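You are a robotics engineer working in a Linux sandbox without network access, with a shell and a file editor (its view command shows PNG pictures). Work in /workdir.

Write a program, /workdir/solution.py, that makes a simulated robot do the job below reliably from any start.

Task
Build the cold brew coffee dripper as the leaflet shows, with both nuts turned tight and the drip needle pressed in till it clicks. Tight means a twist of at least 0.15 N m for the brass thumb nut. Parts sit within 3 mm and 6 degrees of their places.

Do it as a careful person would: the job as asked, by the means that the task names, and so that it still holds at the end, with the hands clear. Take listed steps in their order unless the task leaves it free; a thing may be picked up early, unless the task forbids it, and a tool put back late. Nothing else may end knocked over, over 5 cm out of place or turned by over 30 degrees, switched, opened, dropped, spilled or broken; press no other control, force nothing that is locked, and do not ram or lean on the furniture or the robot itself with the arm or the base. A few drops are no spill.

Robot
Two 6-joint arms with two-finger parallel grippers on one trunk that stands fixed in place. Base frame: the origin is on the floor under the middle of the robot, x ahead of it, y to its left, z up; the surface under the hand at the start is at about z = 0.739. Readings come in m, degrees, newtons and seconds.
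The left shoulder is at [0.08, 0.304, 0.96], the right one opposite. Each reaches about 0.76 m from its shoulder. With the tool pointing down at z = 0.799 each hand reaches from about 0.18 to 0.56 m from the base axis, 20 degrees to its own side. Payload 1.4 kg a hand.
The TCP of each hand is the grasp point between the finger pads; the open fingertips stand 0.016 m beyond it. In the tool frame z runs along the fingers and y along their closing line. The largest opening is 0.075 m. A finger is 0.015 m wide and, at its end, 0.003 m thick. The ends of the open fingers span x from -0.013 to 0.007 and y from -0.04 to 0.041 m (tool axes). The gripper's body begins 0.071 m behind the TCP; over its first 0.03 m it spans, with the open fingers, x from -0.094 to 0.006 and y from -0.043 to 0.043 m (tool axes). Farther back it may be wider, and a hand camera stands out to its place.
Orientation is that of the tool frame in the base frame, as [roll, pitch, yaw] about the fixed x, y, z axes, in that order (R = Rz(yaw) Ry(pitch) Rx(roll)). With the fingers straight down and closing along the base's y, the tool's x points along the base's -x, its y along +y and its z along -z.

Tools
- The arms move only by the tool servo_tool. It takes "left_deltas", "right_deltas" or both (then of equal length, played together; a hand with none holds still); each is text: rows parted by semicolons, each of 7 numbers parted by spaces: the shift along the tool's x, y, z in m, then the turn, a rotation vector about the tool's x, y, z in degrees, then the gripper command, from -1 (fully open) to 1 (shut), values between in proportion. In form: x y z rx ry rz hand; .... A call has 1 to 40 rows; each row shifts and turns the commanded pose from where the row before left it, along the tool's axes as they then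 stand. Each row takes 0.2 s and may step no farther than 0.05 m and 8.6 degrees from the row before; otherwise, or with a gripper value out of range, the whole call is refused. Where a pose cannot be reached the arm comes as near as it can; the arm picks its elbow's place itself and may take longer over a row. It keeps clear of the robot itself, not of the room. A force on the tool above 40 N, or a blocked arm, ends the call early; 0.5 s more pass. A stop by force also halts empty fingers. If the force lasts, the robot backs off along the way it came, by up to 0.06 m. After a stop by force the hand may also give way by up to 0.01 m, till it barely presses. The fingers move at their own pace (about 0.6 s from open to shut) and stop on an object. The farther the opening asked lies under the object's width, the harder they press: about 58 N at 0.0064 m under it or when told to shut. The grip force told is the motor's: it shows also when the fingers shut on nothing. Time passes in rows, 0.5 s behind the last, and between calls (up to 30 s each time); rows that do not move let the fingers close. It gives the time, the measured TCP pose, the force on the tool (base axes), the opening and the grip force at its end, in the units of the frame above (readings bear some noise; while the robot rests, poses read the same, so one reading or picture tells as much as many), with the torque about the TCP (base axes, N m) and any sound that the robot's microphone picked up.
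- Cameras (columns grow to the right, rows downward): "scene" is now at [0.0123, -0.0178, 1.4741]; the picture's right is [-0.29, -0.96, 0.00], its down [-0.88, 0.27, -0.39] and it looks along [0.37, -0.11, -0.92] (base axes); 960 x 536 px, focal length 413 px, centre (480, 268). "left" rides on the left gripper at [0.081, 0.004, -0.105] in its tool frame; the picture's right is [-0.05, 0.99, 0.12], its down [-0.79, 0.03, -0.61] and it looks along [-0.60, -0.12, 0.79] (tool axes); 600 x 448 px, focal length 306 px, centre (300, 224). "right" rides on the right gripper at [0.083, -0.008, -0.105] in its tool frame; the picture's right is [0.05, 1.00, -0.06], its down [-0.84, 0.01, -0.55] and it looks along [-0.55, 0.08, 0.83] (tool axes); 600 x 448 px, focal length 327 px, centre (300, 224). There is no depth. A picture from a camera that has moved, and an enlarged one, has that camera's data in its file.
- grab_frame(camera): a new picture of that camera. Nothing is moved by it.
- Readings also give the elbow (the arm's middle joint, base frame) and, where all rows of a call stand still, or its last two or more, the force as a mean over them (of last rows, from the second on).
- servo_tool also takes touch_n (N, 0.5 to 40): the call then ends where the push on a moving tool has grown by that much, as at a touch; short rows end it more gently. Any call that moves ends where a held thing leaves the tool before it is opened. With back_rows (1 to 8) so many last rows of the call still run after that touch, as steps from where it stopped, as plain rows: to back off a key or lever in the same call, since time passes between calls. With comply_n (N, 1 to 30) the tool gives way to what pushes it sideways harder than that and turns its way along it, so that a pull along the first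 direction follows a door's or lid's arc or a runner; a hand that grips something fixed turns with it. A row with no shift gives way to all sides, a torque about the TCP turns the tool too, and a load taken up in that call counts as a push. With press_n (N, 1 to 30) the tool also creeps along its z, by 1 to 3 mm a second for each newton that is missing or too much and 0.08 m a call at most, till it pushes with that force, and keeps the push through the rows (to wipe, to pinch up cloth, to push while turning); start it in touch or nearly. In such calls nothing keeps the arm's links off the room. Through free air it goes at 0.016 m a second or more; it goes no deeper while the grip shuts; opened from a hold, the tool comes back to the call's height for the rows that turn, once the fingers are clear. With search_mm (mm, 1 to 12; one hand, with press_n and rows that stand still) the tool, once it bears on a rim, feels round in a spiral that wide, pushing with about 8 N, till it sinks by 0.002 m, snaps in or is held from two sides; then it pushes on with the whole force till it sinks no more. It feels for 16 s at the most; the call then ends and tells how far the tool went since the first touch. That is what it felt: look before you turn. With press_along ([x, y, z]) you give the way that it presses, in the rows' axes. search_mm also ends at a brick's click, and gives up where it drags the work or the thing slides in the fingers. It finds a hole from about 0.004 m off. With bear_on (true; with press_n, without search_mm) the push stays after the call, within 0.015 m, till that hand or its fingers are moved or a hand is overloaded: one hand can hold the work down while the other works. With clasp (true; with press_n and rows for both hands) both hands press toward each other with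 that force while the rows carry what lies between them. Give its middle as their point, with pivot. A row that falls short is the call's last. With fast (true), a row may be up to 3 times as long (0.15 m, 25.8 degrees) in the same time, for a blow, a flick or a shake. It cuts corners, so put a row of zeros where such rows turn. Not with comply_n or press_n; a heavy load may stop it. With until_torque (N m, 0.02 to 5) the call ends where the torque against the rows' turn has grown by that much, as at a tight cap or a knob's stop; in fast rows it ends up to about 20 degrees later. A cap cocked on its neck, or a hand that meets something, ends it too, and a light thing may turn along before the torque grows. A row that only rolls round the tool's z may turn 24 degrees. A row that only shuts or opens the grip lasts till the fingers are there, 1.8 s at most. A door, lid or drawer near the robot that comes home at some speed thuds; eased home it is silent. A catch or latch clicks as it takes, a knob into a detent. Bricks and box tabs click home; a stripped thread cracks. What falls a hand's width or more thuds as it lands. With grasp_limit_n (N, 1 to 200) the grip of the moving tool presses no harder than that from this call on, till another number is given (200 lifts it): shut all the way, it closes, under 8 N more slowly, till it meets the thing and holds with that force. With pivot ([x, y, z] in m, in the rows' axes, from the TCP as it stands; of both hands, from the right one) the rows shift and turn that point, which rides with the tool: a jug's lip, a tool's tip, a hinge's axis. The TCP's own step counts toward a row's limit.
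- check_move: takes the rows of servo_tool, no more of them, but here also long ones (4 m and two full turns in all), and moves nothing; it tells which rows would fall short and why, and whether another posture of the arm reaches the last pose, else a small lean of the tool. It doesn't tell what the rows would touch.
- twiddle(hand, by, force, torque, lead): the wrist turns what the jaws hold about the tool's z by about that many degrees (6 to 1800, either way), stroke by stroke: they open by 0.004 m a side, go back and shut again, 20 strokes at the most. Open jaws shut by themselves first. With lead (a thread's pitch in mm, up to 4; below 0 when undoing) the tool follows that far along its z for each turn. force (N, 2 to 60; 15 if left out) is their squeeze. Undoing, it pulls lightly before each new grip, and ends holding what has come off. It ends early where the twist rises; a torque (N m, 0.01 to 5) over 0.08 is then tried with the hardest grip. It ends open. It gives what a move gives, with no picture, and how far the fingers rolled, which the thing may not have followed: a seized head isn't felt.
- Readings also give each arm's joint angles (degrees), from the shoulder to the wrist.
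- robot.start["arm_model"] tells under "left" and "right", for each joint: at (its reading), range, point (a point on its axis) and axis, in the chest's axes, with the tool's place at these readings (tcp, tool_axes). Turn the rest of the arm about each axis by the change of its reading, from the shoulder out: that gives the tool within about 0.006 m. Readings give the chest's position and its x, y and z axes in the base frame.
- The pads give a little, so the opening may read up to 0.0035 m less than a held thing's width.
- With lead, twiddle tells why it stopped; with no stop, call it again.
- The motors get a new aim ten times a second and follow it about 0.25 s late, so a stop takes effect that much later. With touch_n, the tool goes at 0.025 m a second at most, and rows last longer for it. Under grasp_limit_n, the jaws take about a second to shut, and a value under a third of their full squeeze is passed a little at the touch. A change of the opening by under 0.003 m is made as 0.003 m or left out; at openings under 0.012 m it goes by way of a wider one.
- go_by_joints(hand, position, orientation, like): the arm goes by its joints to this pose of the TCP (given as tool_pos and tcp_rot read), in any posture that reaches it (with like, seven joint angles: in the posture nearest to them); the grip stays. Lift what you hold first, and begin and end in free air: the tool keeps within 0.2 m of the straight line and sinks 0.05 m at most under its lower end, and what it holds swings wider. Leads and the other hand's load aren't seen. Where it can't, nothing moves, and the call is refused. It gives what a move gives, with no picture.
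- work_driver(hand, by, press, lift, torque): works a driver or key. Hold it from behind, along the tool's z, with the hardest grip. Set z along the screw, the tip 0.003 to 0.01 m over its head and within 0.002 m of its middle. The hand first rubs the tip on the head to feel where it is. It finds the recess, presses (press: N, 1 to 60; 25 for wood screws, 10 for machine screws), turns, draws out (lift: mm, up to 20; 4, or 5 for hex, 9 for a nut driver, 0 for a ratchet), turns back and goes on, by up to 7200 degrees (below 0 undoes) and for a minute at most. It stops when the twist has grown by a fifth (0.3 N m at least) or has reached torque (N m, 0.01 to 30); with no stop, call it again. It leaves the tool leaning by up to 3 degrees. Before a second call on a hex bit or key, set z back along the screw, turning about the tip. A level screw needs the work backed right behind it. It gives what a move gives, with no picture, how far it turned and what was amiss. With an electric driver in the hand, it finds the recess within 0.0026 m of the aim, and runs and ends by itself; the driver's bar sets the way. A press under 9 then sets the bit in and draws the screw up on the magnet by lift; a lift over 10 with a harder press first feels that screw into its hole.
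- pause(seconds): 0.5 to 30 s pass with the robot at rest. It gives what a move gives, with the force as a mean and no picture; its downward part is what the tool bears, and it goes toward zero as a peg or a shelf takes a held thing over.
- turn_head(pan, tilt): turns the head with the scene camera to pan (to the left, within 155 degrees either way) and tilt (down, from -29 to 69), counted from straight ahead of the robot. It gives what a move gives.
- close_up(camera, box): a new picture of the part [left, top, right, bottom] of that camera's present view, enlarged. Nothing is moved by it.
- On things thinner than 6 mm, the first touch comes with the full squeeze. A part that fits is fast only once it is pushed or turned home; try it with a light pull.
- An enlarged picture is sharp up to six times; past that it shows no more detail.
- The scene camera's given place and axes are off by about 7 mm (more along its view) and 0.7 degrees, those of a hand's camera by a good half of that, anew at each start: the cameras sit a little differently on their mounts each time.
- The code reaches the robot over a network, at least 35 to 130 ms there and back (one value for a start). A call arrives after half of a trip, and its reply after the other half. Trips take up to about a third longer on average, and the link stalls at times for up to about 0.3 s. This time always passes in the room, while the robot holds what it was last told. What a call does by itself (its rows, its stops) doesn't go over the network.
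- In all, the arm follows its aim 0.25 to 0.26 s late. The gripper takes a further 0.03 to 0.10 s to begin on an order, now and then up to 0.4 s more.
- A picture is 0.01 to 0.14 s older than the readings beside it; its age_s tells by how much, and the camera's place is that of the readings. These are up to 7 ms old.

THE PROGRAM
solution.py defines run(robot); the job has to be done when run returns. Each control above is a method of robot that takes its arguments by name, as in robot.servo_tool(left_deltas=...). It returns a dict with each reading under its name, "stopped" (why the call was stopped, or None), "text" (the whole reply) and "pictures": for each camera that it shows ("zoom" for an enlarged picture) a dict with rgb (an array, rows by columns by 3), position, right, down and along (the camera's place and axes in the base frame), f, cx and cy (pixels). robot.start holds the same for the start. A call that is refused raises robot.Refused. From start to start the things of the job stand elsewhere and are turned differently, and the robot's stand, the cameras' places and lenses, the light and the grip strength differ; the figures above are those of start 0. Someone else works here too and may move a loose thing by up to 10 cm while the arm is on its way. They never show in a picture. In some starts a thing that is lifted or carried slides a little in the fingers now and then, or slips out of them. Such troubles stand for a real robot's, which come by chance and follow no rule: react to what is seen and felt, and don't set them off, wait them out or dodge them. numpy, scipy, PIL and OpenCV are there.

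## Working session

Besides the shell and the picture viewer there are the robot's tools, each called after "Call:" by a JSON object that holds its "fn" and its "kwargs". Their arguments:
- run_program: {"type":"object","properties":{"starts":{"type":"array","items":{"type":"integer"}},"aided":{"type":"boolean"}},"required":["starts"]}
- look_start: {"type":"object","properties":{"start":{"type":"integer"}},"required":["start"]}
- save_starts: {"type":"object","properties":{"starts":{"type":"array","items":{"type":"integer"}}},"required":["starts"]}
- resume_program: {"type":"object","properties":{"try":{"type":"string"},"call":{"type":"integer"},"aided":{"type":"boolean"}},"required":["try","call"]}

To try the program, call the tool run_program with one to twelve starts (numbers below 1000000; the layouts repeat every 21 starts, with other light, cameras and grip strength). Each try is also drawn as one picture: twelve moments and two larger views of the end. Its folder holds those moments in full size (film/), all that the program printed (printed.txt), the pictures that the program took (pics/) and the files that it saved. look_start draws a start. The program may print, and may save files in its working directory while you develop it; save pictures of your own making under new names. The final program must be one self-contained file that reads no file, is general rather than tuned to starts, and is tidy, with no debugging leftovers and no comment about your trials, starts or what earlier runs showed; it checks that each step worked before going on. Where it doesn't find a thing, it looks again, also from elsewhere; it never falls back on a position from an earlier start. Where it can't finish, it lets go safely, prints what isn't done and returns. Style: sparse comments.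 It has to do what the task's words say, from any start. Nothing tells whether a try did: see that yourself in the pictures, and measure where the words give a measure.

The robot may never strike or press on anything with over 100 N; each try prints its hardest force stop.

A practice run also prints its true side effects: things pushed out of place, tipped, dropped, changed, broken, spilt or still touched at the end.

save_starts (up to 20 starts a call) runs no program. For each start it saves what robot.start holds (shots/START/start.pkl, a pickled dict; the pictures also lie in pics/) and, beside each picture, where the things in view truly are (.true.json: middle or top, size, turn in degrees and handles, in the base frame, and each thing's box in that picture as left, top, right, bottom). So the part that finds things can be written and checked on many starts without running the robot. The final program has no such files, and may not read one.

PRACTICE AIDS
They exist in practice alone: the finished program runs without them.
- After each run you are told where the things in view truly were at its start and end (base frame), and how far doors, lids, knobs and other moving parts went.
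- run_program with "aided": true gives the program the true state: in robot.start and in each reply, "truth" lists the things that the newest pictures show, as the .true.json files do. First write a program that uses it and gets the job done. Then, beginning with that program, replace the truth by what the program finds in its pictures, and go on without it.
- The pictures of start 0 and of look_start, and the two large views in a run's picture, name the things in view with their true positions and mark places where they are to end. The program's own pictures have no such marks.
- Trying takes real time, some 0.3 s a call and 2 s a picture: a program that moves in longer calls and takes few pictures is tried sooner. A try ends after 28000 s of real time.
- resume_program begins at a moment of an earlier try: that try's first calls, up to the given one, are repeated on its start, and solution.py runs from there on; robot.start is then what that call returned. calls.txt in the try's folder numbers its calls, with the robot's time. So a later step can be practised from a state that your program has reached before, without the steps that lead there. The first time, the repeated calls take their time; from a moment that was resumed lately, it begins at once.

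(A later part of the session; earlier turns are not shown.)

```bash
cd /workdir && cat src/k_build.py
```

```text
from j_choose import *


# ---------------------------------------------------------------- building

NUDGED, MOVED, ASKEW = spread(1.5, 0, 0, 1), spread(6, 0, 0, 4), spread(8, 9, 4, 4)
RATTLED = spread(0.6, 0.2, 0.25, 0.7)
SWAYED, TIPPED, SPRING_BACK = np.array([1.2, 1.2, 2.5]) * DEG, np.array([4, 3, 2.5]) * DEG, 0.5 * DEG
# How far a part may sit off in the fingers: across the pads, along the closing line and along its own axis.
PINCHED = np.array([1.2 * MM, 0.4 * MM, 1.2 * MM, 0.01, 0.02, 0.01])
SLID = np.array([3 * MM, 0.3 * MM, 3 * MM, 0.02, 0.07, 0.02])


class NutTurner:
    """Runs a nut down its stud stroke by stroke, tightens it and sets the tower straight again."""

    def __init__(self, job, nut):
        self.job, self.nut, self.size = job, nut, MM * job.world.scale
        self.width = GRIPS['nut'][0] * self.size
        self.opening = self.width + 0.018
        holds = [hold for hold in styles('nut', job.world.scale)[0][1::2] if hold[2, 2] < -0.3]
        ways = [(arm, hold, self.swing(arm, hold)) for arm in job.arms for hold in holds]
        self.arm, self.hold, angles = max(ways, key=lambda way: len(way[2]) * way[1][2, 2] ** 2)
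        if len(angles) < 8:
            raise Setback('no hand can turn the nut')
        self.first, self.last = angles[-1], angles[1]
        note('screw', self.arm.name, 'lean', np.arccos(-self.hold[2, 2]) / DEG, 'sweep', (self.first - self.last) / DEG)  # DEV

    def swing(self, arm, hold):
        """The widest stretch of turns about the upright through which the arm can hold the nut in this way."""
        bottom = self.job.seat[:3, 3] - UP * NUT_TRAVEL * self.size
        angles = bearing(arm.name, bottom) + np.arange(-120, 121, 4) * DEG
        room, free = Room(self.job.world, arm, [self.nut], alone=True), True
        for rise in (0, 20 * MM):
            q = arm.posture(frame(bottom + UP * rise) @ frame(R=rz(angles)) @ hold)
            free &= (arm.leeway(q) > 2.5 * DEG) & (room.clearance(q, self.opening) > 1 * MM + rise / 4)
        return max(np.split(angles, np.flatnonzero(~free)), key=len)[1:]

    @property
    def height(self):
        """Of the nut over the shelf, in mm."""
        return self.job.offset(self.nut)[2] + NUT_TRAVEL

    def at(self, angle):
        lower = self.height - np.clip(self.height - 2.5, 0, NUT_TRAVEL)
        return frame(self.nut.position - UP * lower * self.size) @ frame(R=rz(angle)) @ self.hold

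    @property
    def angle(self):
        middle = (self.first + self.last) / 2
        return middle + wrap(yaw_of(self.arm.tool(self.arm.aim) @ inv(self.hold)) - middle)

    def arc(self, end, pace):
        rows = np.arange(2 + int(abs((end - self.angle) / pace / self.hold[2, 2])))
        speed = np.minimum(np.minimum(rows, rows[::-1]) + 0.6, 2)
        return self.at(self.angle + (end - self.angle) * np.cumsum(speed) / speed.sum())

    def sweep(self, opening, pace, **options):
        self.arm.follow(self.arm.posture(self.arc(self.last, pace)), opening, fast=True, **options)

    def reach_back(self):
        """Returns with the open fingers lifted, so that they don't drag on the shelf."""
        poses = self.arc(self.first, 18 * DEG)
        self.arm.follow(self.arm.posture(np.r_[raised(poses, 6 * MM), poses[-1:]]), self.opening, fast=True)

    def turn(self, angle, shift=0):
        T = self.arm.tool(self.arm.aim)
        axis = (T @ inv(self.hold))[:3, 3]
        self.arm.line(frame(axis + shift, rz(angle)) @ shifted(T, -axis), step=0.004)

    def look(self):
        self.nut.loosen(spread(0.2, 0.5, 0, 0))
        self.job.inspect(self.arm, self.nut, spread(0.7, 2, 0, 0))
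        import dev; dev.truth(self.job)  # DEV
        if self.job.tower.leans:
            raise Setback('the dripper leans')

    def check_grip(self):
        if self.arm.gap < self.width - 3 * MM or self.arm.squeeze < 1:
            raise Setback("the nut isn't between the fingers")

    def run_down(self):
        """Strokes till the twist rises; the last ones are slow and light, to spare the thread."""
        turns = (self.first - self.last) / (2 * np.pi)
        for _ in range(int((max(self.height, 0) / PITCH + 3) / turns)):
            before = self.height
            try:
                if before > 1.7:
                    self.sweep(self.width - 2.2 * MM, 17 * DEG, until_torque=0.16)
                else:
                    self.sweep(0, 9 * DEG, until_torque=0.12, grasp_limit_n=12)
            except Stopped:
                return
            note('  stroke', before, self.arm.torque, self.arm.gap / MM, self.arm.squeeze, (apply(self.arm.pose(), TIPS) - apply(self.at(self.last), TIPS)) / MM)  # DEV
            self.check_grip()
            self.nut.local = raised(self.nut.local, -min(PITCH * turns, before) * MM)
            self.reach_back()
            if before > 2.5 >= self.height:
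                self.job.call('pause', seconds=0.5)
                self.look()
        raise Setback('the nut turns without getting tight')

    def tighten(self):
        self.arm.jaws(0, 40)
        self.check_grip()
        for k in range(20):
            self.turn(-1.2 * DEG)
            note('  tighten', self.arm.twisting, self.arm.torque, yaw_of(self.arm.read) / DEG)  # DEV
            if not (k - 9) * 0.025 < self.arm.twisting < TIGHT:
                break
        return self.arm.twisting >= TIGHT

    def misfit(self):
        """The turn about the nut and the shift that would set the upper shelf squarely over the base."""
        job, shelf = self.job, self.job.tower.top_shelf
        job.tower.loosen(SWAYED * (0.4, 0.4, 1))
        shelf.loosen(RATTLED)
        job.look_at_dripper(self.arm)
        turn = wrap(yaw_of(job.base.pose()) - yaw_of(shelf.pose()), np.pi) + SPRING_BACK
        along = job.base.pose()[:3, 0] * job.step.x * self.size
        shift = (job.base.position + along - shelf.position - rz(-turn) @ along) * (1, 1, 0)
        import dev; note('  misfit', turn / DEG, shift / MM)  # DEV
        return turn, shift

    def straighten(self):
        for _ in range(3):
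            self.arm.ease()
            turn, shift = self.misfit()
            if abs(turn) < 0.8 * DEG and norm(shift) < 2 * MM:
                return
            self.turn(turn, shift * (norm(shift) > 2 * MM))
            note('  back', self.arm.twisting, self.arm.torque)  # DEV

    def run(self):
        job, arm = self.job, self.arm
        job.park(*set(job.arms) - {arm})
        job.go(arm, arm.posture(raised(self.at(self.first), 0.016)), self.opening)
        try:
            for _ in range(4):
                self.look()
                arm.settle(self.at(self.first), 1.5 * MM)
                self.run_down()
                if self.tighten():
                    break
                arm.ease(self.opening)
                self.reach_back()
            else:
                raise Setback("the nut doesn't get tight")
            self.straighten()
        finally:
            arm.ease(self.opening)
            arm.line(raised(arm.tool(arm.aim), 0.018))
            job.confirm(arm, self.nut)
        self.misfit()  # DEV
        if self.height > 3:
            raise Setback('the nut has jammed over the shelf')


class Builder(Planner):
    @property
    def clicked(self):
        return 'click' in self.heard or 'snap' in self.heard

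    def give_up(self, thing, why):
        if thing not in self.built:
            thing.lose()
        raise Astray(why)

    def tell_ends_apart(self, pictures, thing):
        """From afar, a fallen part looks much the same end for end."""
        def support(pose):
            thing.lay(pose, ASKEW / 2)
            return self.world.fit(pictures, [thing]).support()[0]

        T, centre = thing.pose(), apply(thing.place(), UP * thing.shape.skin[:, 2].mean())
        twins = [frame(centre, rot(np.pi * unit(axis))) @ shifted(T, -centre) for axis in (UP, UP - T[2, 2] * T[:3, 2])]
        thing.lay(max([T] + twins, key=support), ASKEW / 2)

    def look_at_part(self, arm, thing, planned):
        """Finds exactly where the part is, which has to be near the pose that was planned for."""
        free = spread(1, 1, 1, thing.kind in SYMMETRY or thing.fallen) > 0
        thing.loosen(NUDGED / 3 * free)
        pictures = self.pictures(arm, thing.corners)
        if thing.fallen:
            self.tell_ends_apart(pictures, thing)
        if not self.sight(pictures, [thing], {thing: MOVED * free}, {thing: ASKEW * free}):
            self.give_up(thing, f'the {thing.kind} is no longer where it was')
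        if np.max(np.divide(gap_between(planned, thing.pose()), (0.012, 6 * DEG))) > 1:
            raise Astray(f'the {thing.kind} has been moved')

    def take_hold(self, thing, grasp):
        """Closes the fingers on the part, and returns the tool's pose in the part's frame."""
        arm, planned = grasp.arm, thing.pose()
        hold, clear = inv(planned) @ grasp.tool, inv(planned) @ grasp.clear
        self.park(*set(self.arms) - {arm})
        self.go(arm, arm.posture(grasp.clear), grasp.opening)
        self.look_at_part(arm, thing, planned)
        arm.line(thing.pose() @ clear)
        with arm.way_back():
            if arm.posture(grasp.tool)[2] < STRETCHED:
                arm.line(thing.pose() @ blend(clear, hold, 0.5))
                self.look_at_part(arm, thing, planned)
            arm.settle(thing.pose() @ hold, 1.4 * MM, 0.007 * unit((grasp.clear - grasp.tool)[:3, 3]))
            gap = arm.jaws(0)
            note(' gap', gap / MM, grasp.width / MM, (inv(thing.pose() @ hold) @ arm.pose())[:3, 3] / MM)  # DEV
            if abs(gap + MM - grasp.width) > 4 * MM or gap < EMPTY:
                arm.jaws(grasp.opening)
                self.give_up(thing, f'the fingers missed the {thing.kind}')
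        return squared(hold)

    def drag(self, thing, arm, tool, way):
        planned = thing.pose()
        self.park(*set(self.arms) - {arm})
        self.go(arm, arm.posture(raised(tool, 0.03)), 0)
        self.look_at_part(arm, thing, planned)
        tool = thing.pose() @ inv(planned) @ tool
        try:
            arm.line(raised(tool, 0.02), tool, shifted(tool, way), step=0.004)
        finally:
            arm.line(raised(arm.tool(arm.aim), 0.04))
            thing.lose()
        self.search()

    def let_go(self, grasp):
        grasp.arm.ease(grasp.opening)
        grasp.arm.line(shifted(grasp.arm.tool(grasp.arm.aim), (grasp.clear - grasp.tool)[:3, 3]))

    def pick(self, thing, grasp):
        arm, hold = grasp.arm, self.take_hold(thing, grasp)
        thing.put(arm, inv(hold), PINCHED, frame(apply(hold, (0, 0, 0.012)), np.c_[np.cross(hold[:3, 1], UP), hold[:3, 1], UP]))
        arm.load = thing
        arm.line(raised(arm.tool(arm.aim), grasp.rise), step=0.008)

    def set_upright(self, thing, grasp):
        hold = self.take_hold(thing, grasp)
        try:
            grasp.arm.line(thing.nominal() @ hold, step=0.002)
            self.tower.straighten()
        finally:
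            self.let_go(grasp)
        self.look_at_dripper(grasp.arm)

    def holding(self, grasp, T):
        """The tool pose, near the planned one, that has the held part at T or turned to an equal pose."""
        thing = grasp.arm.load
        in_hand = inv(grasp.arm.pose()) @ thing.pose()
        yaw = yaw_of(inv(T) @ grasp.tool @ in_hand)
        if thing.kind in SYMMETRY:
            yaw -= wrap(yaw, SYMMETRY[thing.kind])
        return T @ frame(R=rz(yaw)) @ inv(in_hand)

    def look_at_tower(self, pictures):
        others = [t for t in self.built if t.kind not in (*GLASS, 'filter', 'nut') and t not in self.mates]
        others = sorted(others, key=lambda t: -t.corners[:, 2].max() - 0.03 * (t.kind == 'shelf'))[:4]
        things = list(dict.fromkeys(self.mates + others + [self.base]))
        doubts = [dict.fromkeys(things, k * RATTLED) | {self.base: shift, self.tower: sway}
                  for k, shift, sway in ((1, NUDGED, SWAYED / 4), (2, MOVED, SWAYED), (3, NUDGED, TIPPED))]
        return self.sight(pictures, things, *doubts)

    def look_at_dripper(self, *arms):
        corners = np.vstack([t.corners for t in [self.base] + self.built])
        self.look_at_tower([self.close_up(camera, corners) for camera in [arm.name for arm in arms] + ['scene']])
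        import dev; dev.truth(self); note('  sway', *[self.world.belief.x[t.own] / spread(1, 1, 1, 1) for t in self.tower.parts if t.kind == 'shelf'])  # DEV

    def look_at_load(self, pictures, thing):
        behind_glass = thing.kind == 'needle' and norm(self.offset(thing)) < self.step.entry
        if not self.sight(pictures, [thing], {thing: SLID}, {thing: 3 * SLID}, least=0.45, toll=0.12 if behind_glass else 0.03):
            raise Setback(f"the {thing.kind} isn't seen in the fingers")

    def look_at_work(self, arm):
        thing, entry = arm.load, raised(self.seat, self.step.snug * MM)
        pictures = self.pictures(arm, np.vstack([thing.corners, apply(entry, 1.2 * thing.shape.corners * (1, 1, -0.2)),
                                                 apply(entry, SHAPES['lid'].corners * (1.6, 1.6, -1.6))]))
        if not self.look_at_tower(pictures):
            raise Astray("the dripper isn't where it was")
        if self.tower.leans:
            raise Setback('the dripper leans')
        self.look_at_load(pictures, thing)

    def inspect(self, arm, thing, *doubts):
        """Whether a part that has been let go is seen about where it belongs."""
        self.base.loosen(NUDGED / 5)
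        pictures = self.pictures(arm, np.vstack([t.corners for t in [thing] + self.mates]))
        self.look_at_tower(pictures)
        seen = self.sight(pictures, [thing], *[{thing: doubt} for doubt in doubts], least=0.45)
        note('  seated', seen, self.offset(thing), tilt_of(thing.pose()) / DEG)  # DEV
        return seen

    def sits(self, thing):
        if thing.kind == 'needle':
            return self.clicked
        foot = apply(thing.place(), thing.shape.corners * (1, 1, 0))
        return norm(self.offset(thing)[:2]) < 5 and foot[:, 2].max() - self.seat[2, 3] < 4.5 * MM

    def has_caught(self, arm):
        """Whether the held nut has caught its thread, in which case a short pull lifts the post too."""
        nut, post, start = arm.load, self.mates[0], arm.tool(arm.aim)
        arm.line(raised(start, 7 * MM), step=0.003)
        pictures = self.pictures(arm, np.vstack([nut.corners, post.corners]))
        lifted = {post: spread(1, 6, 1, 1), self.tower.top_shelf: spread(1, 3, 2.5, 1), self.tower: SWAYED}
        seen = self.sight(pictures, [post, self.tower.top_shelf, self.base], {self.tower: SWAYED}, lifted)
        caught = not seen or nut.position[2] < post.corners[:, 2].max() + 2 * MM
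        note('  pressed: caught?', caught, seen, nut.position[2] - post.corners[:, 2].max())  # DEV
        if caught:
            arm.line(start, step=0.003)
            self.tower.straighten()
        return caught

    def insert(self, grasp):
        """Lines the held part up over its seat and lowers it till it is home."""
        arm, thing, step, size = grasp.arm, grasp.arm.load, self.step, MM * self.world.scale
        offset = partial(self.offset, thing)

        def over(height, aside=0):
            return shifted(self.holding(grasp, raised(self.seat, height * size)), aside)

        def line_up(aside):
            for k in range(4):
                arm.stroke(over(step.snug + 4.5, aside))
                self.look_at_work(arm)
                note('  lined up', offset(), gap_between(over(0), arm.pose())[1] / DEG)  # DEV
                if max(norm(offset()[:2] - aside[:2] / MM), gap_between(over(0), arm.pose())[1] / (0.7 * DEG)) < 1 + k / 4:
                    return
                arm.learn()

        def lower(aside):
            for height in (*np.arange(step.snug - 3.5, 1, -7), *[-1.5] * (step.kind != 'needle')):
                arm.line(over(height, aside), step=0.002)
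                note('  down', height, offset(), arm.force)  # DEV
                if offset()[2] > height + 2.8 or norm(offset()[:2] - aside[:2] / MM) > 3.5:
                    break
            if step.kind == 'needle':
                self.look_at_work(arm)
            return offset()[2] < min(step.snug - 2, 8) and norm(offset()[:2]) < 5

        def home():
            return self.clicked if step.kind == 'needle' else offset()[2] < 2.5

        def push_home(stray):
            """Pushes ever harder till the needle clicks, or gently till another part is down."""
            for _ in range({'needle': 12, 'shelf': 1}.get(step.kind, 3)):
                if home() or norm(offset()[:2]) > stray or abs(arm.force[2]) > HARDEST_PUSH:
                    break
                arm.press(over(offset()[2] - 1), self.seat[:3, 3], 4)
                note('  pressed', offset(), arm.force, arm.trim / DEG)  # DEV
            return home()

        for attempt in range(6):
            self.look_at_work(arm)
            if np.max(np.divide(gap_between(over(0), grasp.tool), (0.015, 5 * DEG))) > 1:
                raise Setback(f'the {thing.kind} has shifted in the fingers')
            above = over(max(offset()[2], step.entry + 8))
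            aside = 1.3 * MM * (attempt > 1) * heading(2.4 * (attempt + self.setbacks))
            arm.line(above)
            with arm.way_back():
                line_up(aside)
                self.heard = ''
                if lower(aside) and push_home(8 + attempt):
                    return
                arm.ease()
                if step.kind == 'nut' and self.has_caught(arm):
                    return
                arm.line(above, step=0.008)
        raise Setback(f"the {thing.kind} doesn't go into its place")

    def set_down(self, grasp):
        arm, thing = grasp.arm, grasp.arm.load
        with suppress(Setback):
            self.look_at_load(self.pictures(arm, thing.corners), thing)
        with arm.way_back():
            arm.line(*[self.holding(grasp, raised(grasp.part, height)) for height in (0.008, -0.001)], step=0.004)

    def leave(self, arm, T, home):
        """Has the arm's load stand at T, turned about its own axis as it was held."""
        thing, arm.load = arm.load, None
        T = T @ frame(R=rz(yaw_of(inv(T) @ thing.pose())))
        if home:
            local = inv(self.base.pose()) @ T
            thing.put(self.base, frame(local[:3, 3] / self.world.scale, local[:3, :3]), spread(0.4, 0.4, 0.2, 1))
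        else:
            thing.lay(T if T[2, 2] < 0.5 else frame((*T[:2, 3], self.world.table), rz(yaw_of(T))), spread(2, 0, 0, 1))

    def deliver(self, grasp):
        arm, thing = grasp.arm, grasp.arm.load
        self.go(arm, arm.posture(raised(grasp.tool, grasp.rise)))
        (self.insert if grasp.home else self.set_down)(grasp)
        self.leave(arm, self.seat if grasp.home else grasp.part, grasp.home)
        self.let_go(grasp)
        if grasp.home:
            self.confirm(arm, thing)

    def confirm(self, arm, thing):
        """A part that was felt going home but doesn't show there counts as in its seat unless the table shows it."""
        if self.inspect(arm, thing, spread(1.5, 2.5, 2, 2), spread(3, 7, 6, 4)):
            return
        local = thing.local
        self.park(*self.arms)
        thing.lose()
        Finder(self.world, self.mosaic()).review()
        if thing.lost:
            thing.put(self.base, local, 2 * RATTLED)

    def advance(self):
        """Takes the next action of the present step."""
        things = [t for t in self.world.all(self.step.kind) if t not in self.built]
        there = [t for t in things if t.parent is self.base]
        loaded = [arm for arm in self.arms if arm.load]
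        if self.base.lost or all(t.lost for t in things):
            raise Astray(f"the {'base' if self.base.lost else self.step.kind} isn't to be seen")
        if self.tower.leans:
            self.park(*self.arms)
            self.look_at_dripper()
        righting = self.tower.leans and self.plan_righting()
        if righting:
            self.set_upright(*righting)
        elif loaded:
            self.deliver(self.plan_leaving(loaded[0], 2.5 * self.setbacks))
        elif there and self.sits(there[0]):
            if self.step.kind == 'nut':
                NutTurner(self, there[0]).run()
            self.built.append(there[0])
        else:
            self.fetch(there or [t for t in things if not t.lost])

    def fetch(self, things):
        plan = self.plan({t: self.takings(t) for t in things}, self.stops(things[0]))
        plan = plan or self.plan_pinch(things[0]) or self.plan_shift(things[0]) or self.plan_room(things[0])
        if plan:
            thing, taking, leaving = plan
            self.pick(thing, taking)
            return self.deliver(leaving)
        plan = not things[0].parent and self.plan_drag(things[0])
        if not plan:
            raise Setback(f'the {self.step.kind} is out of reach')
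        self.drag(things[0], *plan)

    def recover(self, setback):
        """Finds out how things stand after a setback."""
        self.call('pause', seconds=0.5)
        for arm in self.arms:
            arm.stay()
        for arm in self.arms:
            thing = arm.load
            if thing and arm.gap < EMPTY:
                fell_in = thing.kind == self.step.kind and norm(self.offset(thing)[:2]) < 12
                self.leave(arm, self.seat, True)
                if not (fell_in and self.inspect(arm, thing, spread(1.5, 2.5, 2, 2), spread(4, 12, 10, 4))):
                    thing.lose()
        if isinstance(setback, Astray) or not any(arm.load for arm in self.arms):
            self.search()
        if isinstance(setback, Astray) and not self.base.lost:
            self.look_at_dripper()

    def do_step(self):
        step, setback, self.setbacks, self.heard = self.step, None, 0, ''
        import dev; dev.checkpoint(self)  # DEV
        for _ in range(16):
            try:
                if setback:
                    self.recover(setback)
                    setback = None
                self.advance()
            except Setback as error:
                note('SETBACK', repr(error)); dev.setback(self)  # DEV
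                setback, self.setbacks = error, self.setbacks + 1
            if step in STEPS[:len(self.built)]:
                return
        raise setback or Setback(f"the {step.kind} doesn't get to its place")

    def stand_back(self):
        """Puts down whatever is held and takes both hands away from the work."""
        for arm in self.arms * 2:
            with suppress(Setback):
                if arm.load:
                    self.deliver(self.plan_leaving(arm, 100))
                self.park(arm)


def run(robot):
    import dev; robot = dev.Rec(robot)  # DEV
    job = Builder(robot)
    try:
        job.survey()
        for _ in STEPS:
            job.do_step()
        print('The dripper is built.')
    except Setback as setback:
        print(f'Stopped, as {setback}. Not done:', ', '.join(step.kind for step in STEPS[len(job.built):]))
    job.stand_back()
    import dev; dev.final(job)  # DEV
```

```bash
cd /workdir && cat src/a_geom.py src/b_kin.py src/c_body.py src/c_shapes.py
```

```text
from collections import namedtuple
from contextlib import contextmanager, suppress
from copy import copy
from functools import cached_property, lru_cache, partial
from itertools import combinations, islice, product

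import cv2
import numpy as np
from scipy.spatial import ConvexHull

UP = np.array([0.0, 0.0, 1.0])
DEG = np.pi / 180
MM = 0.001


# ---------------------------------------------------------------- geometry

def unit(v):
    return v / (np.linalg.norm(v, axis=-1, keepdims=True) + 1e-12)


def norm(v):
    return float(np.linalg.norm(v))


def rot(vec):
    return cv2.Rodrigues(np.asarray(vec, float))[0]


def rotvec(R):
    w = np.array([R[2, 1] - R[1, 2], R[0, 2] - R[2, 0], R[1, 0] - R[0, 1]]) / 2
    sin, cos = norm(w), (np.trace(R) - 1) / 2
    if cos < -0.99:
        return cv2.Rodrigues(np.ascontiguousarray(R))[0].ravel()
    return w * (np.arctan2(sin, cos) / sin if sin > 1e-9 else 1.0)


def about(k, a):
    i, j = (k + 1) % 3, (k + 2) % 3
    R = np.zeros(np.shape(a) + (3, 3))
    R[..., k, k], R[..., i, i], R[..., j, i] = 1, np.cos(a), np.sin(a)
    R[..., j, j], R[..., i, j] = R[..., i, i], -R[..., j, i]
    return R


rx, ry, rz = (partial(about, k) for k in range(3))


def frame(p=(0, 0, 0), R=np.eye(3)):
    p = np.asarray(p, float)
    T = np.zeros((p.shape[:-1] or R.shape[:-2]) + (4, 4))
    T[..., :3, :3], T[..., :3, 3], T[..., 3, 3] = R, p, 1
    return T


def inv(T):
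    return frame(-T[:3, :3].T @ T[:3, 3], T[:3, :3].T)


def apply(T, P):
    return np.asarray(P, float) @ T[:3, :3].T + T[:3, 3]


def shifted(T, d):
    return frame(T[..., :3, 3] + d, T[..., :3, :3])


def raised(T, h):
    return shifted(T, UP * h)


def blend(A, B, t):
    turn = rotvec(A[:3, :3].T @ B[:3, :3])
    return frame(A[:3, 3] + t * (B[:3, 3] - A[:3, 3]), A[:3, :3] @ rot(t * turn))


def gap_between(A, B):
    return norm(A[:3, 3] - B[:3, 3]), norm(rotvec(A[:3, :3].T @ B[:3, :3]))


def wrap(a, period=2 * np.pi):
    return (a + period / 2) % period - period / 2


def yaw_of(T):
    return float(np.arctan2(T[1, 0], T[0, 0]))


def tilt_of(T):
    return float(np.arccos(np.clip(T[2, 2], -1, 1)))


def heading(a):
    return np.array([np.cos(a), np.sin(a), 0.0])


def twist(v):
    return frame(v[:3], rot(v[3:6]))


def scaled(s):
    return np.diag([s, s, s, 1.0])


def note(*a):  # DEV
    import dev  # DEV
    dev.note(*a)  # DEV
from a_geom import *


# ---------------------------------------------------------------- kinematics

SIDE = {'left': 1, 'right': -1}
TOOL_DOWN = np.diag([-1.0, 1.0, -1.0])
WRIST_TO_TCP = np.array([0.044, 0.0, 0.1663])
UPPER_ARM, FOREARM, FOREARM_RISE = 0.264, np.hypot(0.245, 0.06), np.arctan2(0.06, 0.245)
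JOINT_LOW = np.array([-140, -88, 15, -88, -88, -118]) * DEG
JOINT_HIGH = np.array([140, 118, 175, 88, 88, 118]) * DEG


def shoulder(hand):
    return np.array([0.06, 0.3 * SIDE[hand], 0.96])


def bearing(hand, p):
    d = np.asarray(p)[:2] - shoulder(hand)[:2]
    return float(np.arctan2(d[1], d[0]))


def tool_axes(yaw, lean):
    """Fingers leaning from straight down toward the heading `yaw`, closing line level."""
    return rz(yaw) @ ry(-lean) @ TOOL_DOWN


def chain(hand, q):
    """Tool pose, and a point on and the direction of each joint's axis; q may be a stack of postures."""
    q = np.moveaxis(q, -1, 0)
    Z = rz(q[0])
    lift = shoulder(hand) + 0.02 * Z[..., 0]
    elbow = lift + UPPER_ARM * (Z @ ry(q[1]))[..., 2]
    bend = elbow + Z @ ry(q[1] + q[2] - np.pi / 2) @ (0.245, 0, 0.06)
    B = Z @ ry(q[1] + q[2] + q[3] - np.pi)
    wrist = bend - 0.074 * B[..., 2]
    R = B @ rx(q[4]) @ rz(q[5]) @ TOOL_DOWN
    points = np.stack([lift - 0.02 * Z[..., 0], lift, elbow, bend, wrist, wrist], -2)
    axes = np.stack([Z[..., 2], Z[..., 1], Z[..., 1], Z[..., 1], B[..., 0], -R[..., 2]], -2)
    return frame(wrist + R @ WRIST_TO_TCP, R), points, axes


def forward(hand, q):
    return chain(hand, q)[0]


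def inverse(hand, T):
    """Elbow-up joint angles; out of reach, they lie beyond the joints' ends."""
    R = T[..., :3, :3]
    x, y, z = np.moveaxis(T[..., :3, 3] - R @ WRIST_TO_TCP - shoulder(hand), -1, 0)
    q1 = np.arctan2(y, x)
    M = rz(-q1) @ R @ TOOL_DOWN
    pitch = np.arctan2(M[..., 0, 2], M[..., 2, 2])
    q5 = -np.arcsin(np.clip(M[..., 1, 2], -1, 1))
    q6 = np.arctan2(M[..., 1, 0], M[..., 1, 1])
    out = np.hypot(x, y) - 0.02 + 0.074 * np.sin(pitch)
    up = z + 0.074 * np.cos(pitch)
    cos = (out ** 2 + up ** 2 - UPPER_ARM ** 2 - FOREARM ** 2) / (2 * UPPER_ARM * FOREARM)
    fold = np.arccos(np.clip(cos, -1, 1))
    q2 = np.arctan2(out, up) - np.arctan2(FOREARM * np.sin(fold), UPPER_ARM + FOREARM * np.cos(fold))
    q3 = fold + FOREARM_RISE
    return np.stack([q1, q2, q3, pitch + np.pi - q2 - q3, q5, q6], -1)


def leeway(q, beyond=0.0):
    """How far the joints are from their ends; a nearly straight elbow counts threefold."""
    return np.min(np.minimum((q + beyond - JOINT_LOW) / (1, 1, 3, 1, 1, 1), JOINT_HIGH + beyond - q), -1)
from c_shapes import *


# ---------------------------------------------------------------- the robot's own body

OPEN, EMPTY = 0.075, 0.5 * MM
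TIPS, PADS = np.array([0, 0, 0.016]), np.array([-0.003, 0, 0.008])
FINGER_FRONT = 5.3
# Sections of a finger in mm: z, x of its back edge, y of its inner and of its outer face.
FINGER = np.array([(16, -7, 0, 3.2), (2, -19.3, 0, 5.8), (-10, -30.2, 0.3, 8), (-21.6, -40.8, 1, 12.5),
                   (-39.7, -60, 2.2, 19.7), (-54, -96, 3.2, 24.5), (-64, -96, 3.5, 24.5)])
FINGER_LINES = [((5.3, 3.4, 15.2), (5.4, 7.9, -10.2), 14), ((5.4, 7.9, -10.2), (6.1, 22.8, -47.5), 16),
                ((-7.7, 0.4, 14.8), (-16.7, 0.3, 4.8), 4), ((-16.7, 0.3, 4.8), (-44.4, 2.2, -25.5), 16),
                ((5.5, 0.6, 16.3), (5.6, 1.8, 16.4), 3), ((4, 3.8, -52.8), (-12, 3.8, -52.8), 6)]
CROSSBAR = ((7.3, -30, -63.9), (6.1, -15, -62.6), 8)


def finger_shape(side):
    def section(z, back, inner, outer):
        return [(x, side * y, z) for x in (FINGER_FRONT + 0.7, back - 0.7) for y in (inner - 0.3, outer + 0.7)]
    return Shape(*[Solid(section(*FINGER[a]) + section(*FINGER[b])) for a, b in ((0, 2), (2, 4), (4, 5), (5, 6))])


def finger_outline(hand, gap):
    """The edges of both fingers that the hand's own camera sees."""
    lines = []
    for side in (-1, 1):
        for a, b, count in FINGER_LINES + [CROSSBAR] * (side == SIDE[hand]):
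            lines.append((*[(x, side * (y + gap / 2 / MM), z) for x, y, z in (a, b)], count))
    return Shape(Solid(CARRIAGE.corners / MM - (0, 0, 10), lines))


FINGERS = {side: finger_shape(side) for side in (-1, 1)}
CARRIAGE = Shape(Solid(list(product((-94, 6), (-45, 45), (-92, -63)))))
TRUNK = Shape(Solid(list(product((-200, 162), (-432, 432), (0, 858)))), Solid(list(product((-120, 10), (-60, 60), (858, 1500)))),
              *[Piece(Wall(None, [(62, 858), (62, 980)], (60, y))) for y in (-300, 300)])


@lru_cache(None)
def hand_balls(gap_mm):
    """Centres and radii of balls that fill the gripper, in the tool frame."""
    balls = []
    for z in (15, 11, 6, 0, -7, -15, -24, -34, -44, -55):
        back, inner, outer = (np.interp(-z, -FINGER[:, 0], FINGER[:, k]) for k in (1, 2, 3))
        r = (outer - inner) / 2
        for x in np.linspace(FINGER_FRONT - r, back + r, 2 + int((FINGER_FRONT - back - 2 * r) / max(6, 1.3 * r))):
            balls += [(x, side * (gap_mm / 2 + inner + r), z, r) for side in (-1, 1)]
    balls += [(x, y, -78, 16) for x in (-80, -56, -32, -8) for y in (-36, -12, 12, 36)]
    balls += [(-44, 0, z, 31) for z in (-110, -140, -170, -195)] + [(-70, 0, -102, 22)]
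    return np.array(balls) * MM


FINGER_BALLS, LINK_BALLS = len(hand_balls(0)) - 21, 12


def camera_balls(mount):
    """Balls that fill a hand camera and its stalk, in the tool frame."""
    housing = mount[:3, 3] - 0.028 * mount[:3, 2]
    stalk = np.linspace((-0.012, 0, -0.127), housing, 10)[:-1]
    return np.vstack([np.c_[stalk, np.full(len(stalk), 0.008)], np.r_[housing, 0.02]])


def with_radii(centres, radii):
    return np.concatenate([centres, np.broadcast_to(radii, centres.shape[:-1])[..., None]], -1)


def link_balls(points, axes):
    """Balls that fill the wrist, the forearm and the upper arm."""
    lift, elbow, bend, wrist = np.moveaxis(points, -2, 0)[1:5]
    centres = np.stack([wrist + 0.06 * axes[..., 4, :], (bend + wrist) / 2 + 0.04 * axes[..., 4, :],
                        *np.linspace(bend, elbow, 7), *np.linspace(elbow, lift, 6)[1:4]], -2)
    return with_radii(centres, np.r_[0.038, 0.04, np.full(10, 0.046)])


def moved_balls(T, balls):
    return with_radii(balls[:, :3] @ np.swapaxes(T[..., :3, :3], -1, -2) + T[..., None, :3, 3], balls[:, 3])
from b_kin import *


# ---------------------------------------------------------------- shapes

SLACK = 0.05 * MM


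class Wall:
    """A convex outline, scaled along an upward profile of (size, height) corners in mm."""

    def __init__(self, outline, profile, centre=(0, 0), sharp=False):
        self.round = outline is None
        if self.round:
            a = np.arange(48) * np.pi / 24
            outline = np.c_[np.cos(a), np.sin(a)]
        self.outline = np.asarray(outline, float)
        self.profile = np.array(profile, float) * MM
        self.centre = np.array(centre, float) * MM
        self.sharp = sharp
        self.sides = np.roll(self.outline, -1, 0) - self.outline
        self.normals = unit(self.sides[:, ::-1] * (1, -1))
        self.offsets = np.sum(self.normals * self.outline, 1)

    def sizes_at(self, z):
        for (a, z0), (b, z1) in zip(self.profile, self.profile[1:]):
            if z0 < z < z1:
                return a, b
        return None

    def loop(self, size, z, step):
        ends = np.cumsum(np.linalg.norm(self.sides, axis=1))
        count = 4 * max(6, int(ends[-1] * size / step / 4))
        at = (np.arange(count) + 0.5) * ends[-1] / count
        k = np.searchsorted(ends, at)
        along = unit(self.sides[k])
        xy = (self.outline[k] + self.sides[k] - along * (ends[k] - at)[:, None]) * size + self.centre
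        return np.c_[xy, np.full(count, z), along, np.zeros(count)]

    def uprights(self, eye, step):
        """Upright edges: a sharp outline's corners, or else the two contours seen from the eye."""
        found = []
        to_eye = eye[:2] - self.centre
        for (a, z0), (b, z1) in zip(self.profile, self.profile[1:]):
            if z1 - z0 < 2.5 * MM:
                continue
            if self.sharp:
                spots = self.outline
            elif self.round:
                cos = (a + (b - a) * (eye[2] - z0) / (z1 - z0)) / (norm(to_eye) + 1e-9)
                if abs(cos) > 0.97:
                    continue
                angles = np.arctan2(to_eye[1], to_eye[0]) + np.arccos(cos) * np.array([-1, 1])
                spots = np.c_[np.cos(angles), np.sin(angles)]
            else:
                facing = self.normals @ to_eye > self.offsets * a
                spots = self.outline[facing != np.roll(facing, 1)]
            count = max(2, int((z1 - z0) / step))
            t = (np.arange(count)[:, None] + 0.5) / count
            for spot in spots:
                low, high = np.r_[spot * a + self.centre, z0], np.r_[spot * b + self.centre, z1]
                found.append(np.c_[low + t * (high - low), np.tile(unit(high - low), (count, 1))])
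        return found

    def outside(self, xy, size):
        """Signed distance of points from the outline."""
        if self.round:
            return np.linalg.norm(xy - self.centre, axis=-1) - size
        return np.max((xy - self.centre) @ self.normals.T - self.offsets * size, -1)

    def clip(self, start, way, size):
        """The stretch of each line that runs inside the outline."""
        start = start - self.centre
        if not self.round:
            return clip_planes(start, way, self.normals, self.offsets * size - SLACK)
        a, b = np.sum(way * way, 1) + 1e-15, np.sum(start * way, 1)
        root = b * b - a * (np.sum(start * start, 1) - (size - SLACK) ** 2)
        half = np.where(root > 0, np.sqrt(np.abs(root)), -1.0)
        return (-b - half) / a, (-b + half) / a


def clip_planes(start, way, normals, offsets):
    rate = way @ normals.T
    rate[np.abs(rate) < 1e-12] = 1e-12
    t = (offsets - start @ normals.T) / rate
    return np.where(rate < 0, t, -np.inf).max(1), np.where(rate > 0, t, np.inf).min(1)


class Piece:
    """One outer wall less the walls of its holes."""

    def __init__(self, outer, *holes, clear=False, rings=(), step=2 * MM):
        self.outer, self.clear, self.step = outer, clear, step
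        self.walls = (outer,) + holes
        loops = [w.loop(size, z, step) for w in self.walls for size, z in w.profile]
        loops += [outer.loop(outer.profile[-1, 0], z * MM, 2 * step) for z in rings]
        self.loops = np.vstack(loops)
        self.corners = np.vstack([np.c_[outer.outline * size + outer.centre, np.full(len(outer.outline), z)]
                                  for size, z in outer.profile])
        levels = np.unique(np.concatenate([w.profile[:, 1] for w in self.walls]))
        self.slabs = []
        for z0, z1 in zip(levels, levels[1:]):
            z = (z0 + z1) / 2
            self.slabs.append((z0, z1, outer.sizes_at(z), [(h, h.sizes_at(z)) for h in holes if h.sizes_at(z)]))

    def edges(self, eye):
        return np.vstack([self.loops] + [e for w in self.walls for e in w.uprights(eye, self.step)])

    def hides(self, P, eye):
        hidden = np.zeros(len(P), bool)
        way = eye - P
        way[np.abs(way[:, 2]) < 1e-9, 2] = 1e-9
        for z0, z1, sizes, holes in () if self.clear else self.slabs:
            ta, tb = (z0 + SLACK - P[:, 2]) / way[:, 2], (z1 - SLACK - P[:, 2]) / way[:, 2]
            t0, t1 = self.outer.clip(P[:, :2], way[:, :2], min(sizes))
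            t0 = np.maximum(np.maximum(t0, np.minimum(ta, tb)), 0)
            t1 = np.minimum(np.minimum(t1, np.maximum(ta, tb)), 1)
            k = np.flatnonzero((t1 > t0) & ~hidden)
            for hole, widths in holes:
                if len(k):
                    ends = [hole.outside(P[k, :2] + t[k, None] * way[k, :2], max(widths)) for t in (t0, t1)]
                    k = k[np.maximum(*ends) > SLACK]
            hidden[k] = True
        return hidden

    def distance(self, P):
        nearest = np.full(len(P), np.inf)
        for z0, z1, sizes, holes in self.slabs:
            aside = self.outer.outside(P[:, :2], max(sizes))
            for hole, widths in holes:
                aside = np.maximum(aside, -hole.outside(P[:, :2], min(widths)))
            above = np.maximum(z0 - P[:, 2], P[:, 2] - z1)
            nearest = np.minimum(nearest, np.where((aside > 0) & (above > 0), np.hypot(aside, above), np.maximum(aside, above)))
        return nearest


class Domed(Piece):
    """A cylinder with a rounded top, of which only the contour shows."""

    def __init__(self, radius, side, height):
        super().__init__(turned((radius, 0), (radius, side), (0.7 * radius, height)), step=1.5 * MM)
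        self.centre, self.axes = UP * side * MM, np.array([radius, radius, height - side]) * MM

    def edges(self, eye):
        edges, to_eye = super().edges(eye), (eye - self.centre) / self.axes
        across = unit(np.cross(to_eye, UP))
        axes, a = np.array([across, np.cross(across, unit(to_eye))]), np.linspace(0.1, np.pi - 0.1, 22)
        contour = to_eye / (to_eye @ to_eye) + np.c_[np.cos(a), np.sin(a)] @ axes
        along = unit(np.c_[-np.sin(a), np.cos(a)] @ axes * self.axes)
        return np.vstack([edges[edges[:, 2] < self.centre[2] - SLACK], np.c_[self.centre + contour * self.axes, along]])

    def hides(self, P, eye):
        return super().hides(P, eye) & ((P[:, 2] < self.centre[2]) | (np.linalg.norm((P - self.centre) / self.axes, axis=1) > 1.1))


class Solid:
    """The convex hull of corners in mm, with those of its edges that show well."""

    def __init__(self, corners, lines=()):
        self.corners = np.array(corners, float) * MM
        planes = np.unique(ConvexHull(self.corners).equations.round(7), axis=0)
        self.normals, self.offsets = planes[:, :3], -planes[:, 3]
        rows = [np.zeros((0, 6))]
        for a, b, count in lines:
            a, b, t = np.multiply(a, MM), np.multiply(b, MM), (np.arange(count)[:, None] + 0.5) / count
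            rows.append(np.c_[a + t * (b - a), np.tile(unit(b - a), (count, 1))])
        self.lines = np.vstack(rows)

    def edges(self, eye):
        return self.lines

    def hides(self, P, eye):
        t0, t1 = clip_planes(P, eye - P, self.normals, self.offsets - SLACK)
        return np.minimum(t1, 1) > np.maximum(t0, 0)

    def distance(self, P):
        return np.max(P @ self.normals.T - self.offsets, 1)


class Balls:
    def __init__(self, balls):
        self.centres, self.radii = balls[:, :3], balls[:, 3]
        self.corners = np.vstack([self.centres + np.outer(self.radii, 1.8 * d) for d in np.r_[np.eye(3), -np.eye(3)]])

    def hides(self, P, eye):
        way, to = P - eye, self.centres - eye
        length = np.linalg.norm(way, axis=1, keepdims=True)
        along = way @ to.T / length
        return np.any((np.sum(to * to, 1) - along ** 2 < self.radii ** 2) & (along > 0) & (along < length), 1)

    def distance(self, P):
        return np.min(np.linalg.norm(P[:, None] - self.centres, axis=2) - self.radii, 1)


class Shape:
    """A union of pieces, with its origin in the middle of its foot."""

    def __init__(self, *pieces):
        self.pieces = pieces
        self.corners = np.vstack([p.corners for p in pieces])
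        self.low, self.high = self.corners.min(0), self.corners.max(0)
        self.height = self.high[2]
        self.radius = np.linalg.norm(self.corners[:, :2], axis=1).max()
        self.middle = (self.low + self.high) / 2
        self.reach = np.linalg.norm(self.corners - self.middle, axis=1).max()

    def edges(self, eye):
        """Rows of point and direction along every edge."""
        return np.vstack([p.edges(eye) for p in self.pieces])

    def hides(self, P, eye):
        way, to = unit(P - eye), self.middle - eye
        near = np.flatnonzero(to @ to - (way @ to) ** 2 < self.reach ** 2)
        hidden = np.zeros(len(P), bool)
        for piece in self.pieces if len(near) else ():
            hidden[near] |= piece.hides(P[near], eye)
        return hidden

    def distance(self, P):
        return np.min([p.distance(P) for p in self.pieces], 0)

    @cached_property
    def skin(self):
        """Points spread over the surface."""
        counts = np.minimum(np.ceil((self.high - self.low) / (1.5 * MM)).astype(int) + 1, 70)
        axes = [np.linspace(a, b, n) for a, b, n in zip(self.low, self.high, counts)]
        P = np.stack(np.meshgrid(*axes), -1).reshape(-1, 3)
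        P = P[np.random.default_rng(0).permutation(len(P))[:30000]]
        inner = np.all([self.distance(P + d * 1.6 * MM) < 1e-6 for d in np.r_[np.eye(3), -np.eye(3)]], 0)
        P = np.vstack([self.corners, P[(self.distance(P) < 1e-6) & ~inner]])
        return P[np.unique(np.round(P / (10 * MM)), axis=0, return_index=True)[1]]


def turned(*profile):
    return Wall(None, profile)


def square(*profile, x=0):
    return Wall([(1, -1), (1, 1), (-1, 1), (-1, -1)], profile, (x, 0), sharp=True)


def block(length, width, height, y=0):
    outline = np.array([(1, -1), (1, 1), (-1, 1), (-1, -1)]) * (length / 2, width / 2)
    return Piece(Wall(outline, [(1, 0), (1, height)], (0, y), sharp=True), step=4 * MM)


def plate(discs, height, facets):
    a = np.arange(facets) * 2 * np.pi / facets
    points = np.vstack([np.c_[x + r * np.cos(a), y + r * np.sin(a)] for x, y, r in discs])
    return Wall(points[ConvexHull(points).vertices], [(1, 0), (1, height)])


SPAN = 72
SHAPES = {
    'base': Shape(Piece(plate([(x, y, 14) for x in (-86, 86) for y in (-48, 48)], 26, 16),
                        turned((30.5, 12), (30.5, 25), (31.5, 26)),
                        *[square((6.3, 12), (6.3, 25), (7.3, 26), x=x) for x in (-SPAN, SPAN)], step=3 * MM)),
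    'shelf': Shape(Piece(plate([(0, 0, 36), (SPAN, 0, 17), (-SPAN, 0, 17)], 10, 24),
                         turned((22.5, 0), (22.5, 9), (23.5, 10)),
                         *[square((6.4, 0), (6.4, 9), (7.4, 10), x=x) for x in (-SPAN, SPAN)], step=3 * MM)),
    'cup': Shape(Piece(turned((29, 0), (30, 1), (30, 31.8)), turned((26.6, 4), (26.6, 31), (27.6, 31.8)))),
    'beaker': Shape(Piece(turned((24.2, 0), (26, 2), (26, 84.7)), turned((23, 4), (23, 84.7)),
                          clear=True, rings=(35, 47, 59, 71))),
    'funnel': Shape(Piece(turned((20.4, 0), (22.4, 2), (22.4, 8), (28, 8), (28, 22.7)),
                          turned((2.7, 0), (2.7, 3), (19.2, 3), (19.2, 11), (25, 15), (25.3, 22.7)))),
    'long': Shape(Piece(square((5, 0), (6, 1), (6, 13), (11, 13), (11, 132), (6, 132), (6, 154), (5, 155)), step=3 * MM)),
    'amber': Shape(Piece(turned((20.2, 0), (22, 2), (22, 28), (27, 28), (27, 62.7)),
                         turned((18.8, 4), (18.8, 31), (24, 34), (24, 62.7)), clear=True)),
    'filter': Shape(Piece(turned((17, 0), (18, 1), (18, 4), (2, 4), (2, 37), (6, 39), (6, 49), (5, 50)))),
    'dish': Shape(Piece(turned((22, 0), (23.4, 1.5), (23.4, 6), (28, 6), (28, 17.7)),
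                        turned((20.3, 2.6), (20.3, 9), (25.6, 12), (25.6, 17.7)))),
    'short': Shape(Piece(square((11, 0), (11, 70), (6, 70), (6, 77.5), (5, 78.7)), square((6.4, 0), (6.4, 14))),
                   Piece(turned((3, 78.7), (3, 89), (2, 90)))),
    'nut': Shape(Domed(12.2, 10.5, 16)),
    'flask': Shape(Piece(turned((20.2, 0), (22, 2), (22, 22), (30, 22), (30, 76.6)),
                         turned((19, 3), (19, 25), (27, 28), (27, 76.6)), clear=True, rings=(35.7, 46, 56.5, 67)),
                   Piece(turned((7.8, 3), (7.8, 16)), turned((3, 3), (3, 12), (6, 16)))),
    'needle': Shape(Piece(turned((1.5, 0), (3, 2), (3, 80.5), (6.3, 80.5), (6.3, 98), (4.4, 100)))),
    'lid': Shape(Piece(turned((24.8, 0), (26.4, 1.6), (26.4, 6), (30, 6), (30, 15), (29, 16)),
                       turned((9.2, 0), (7.7, 1.4), (7.7, 16)))),
    'rack': Shape(block(220, 60, 18.8)),
    'rest': Shape(block(184, 10.5, 15.5, -40), block(184, 10.5, 15.5, 40), block(10.5, 69.5, 6)),
    'leaflet': Shape(Solid([(x, y, z) for y in (-226, 226) for x, z in ((-2, 0), (156, 274), (175, 0))])),
}
```

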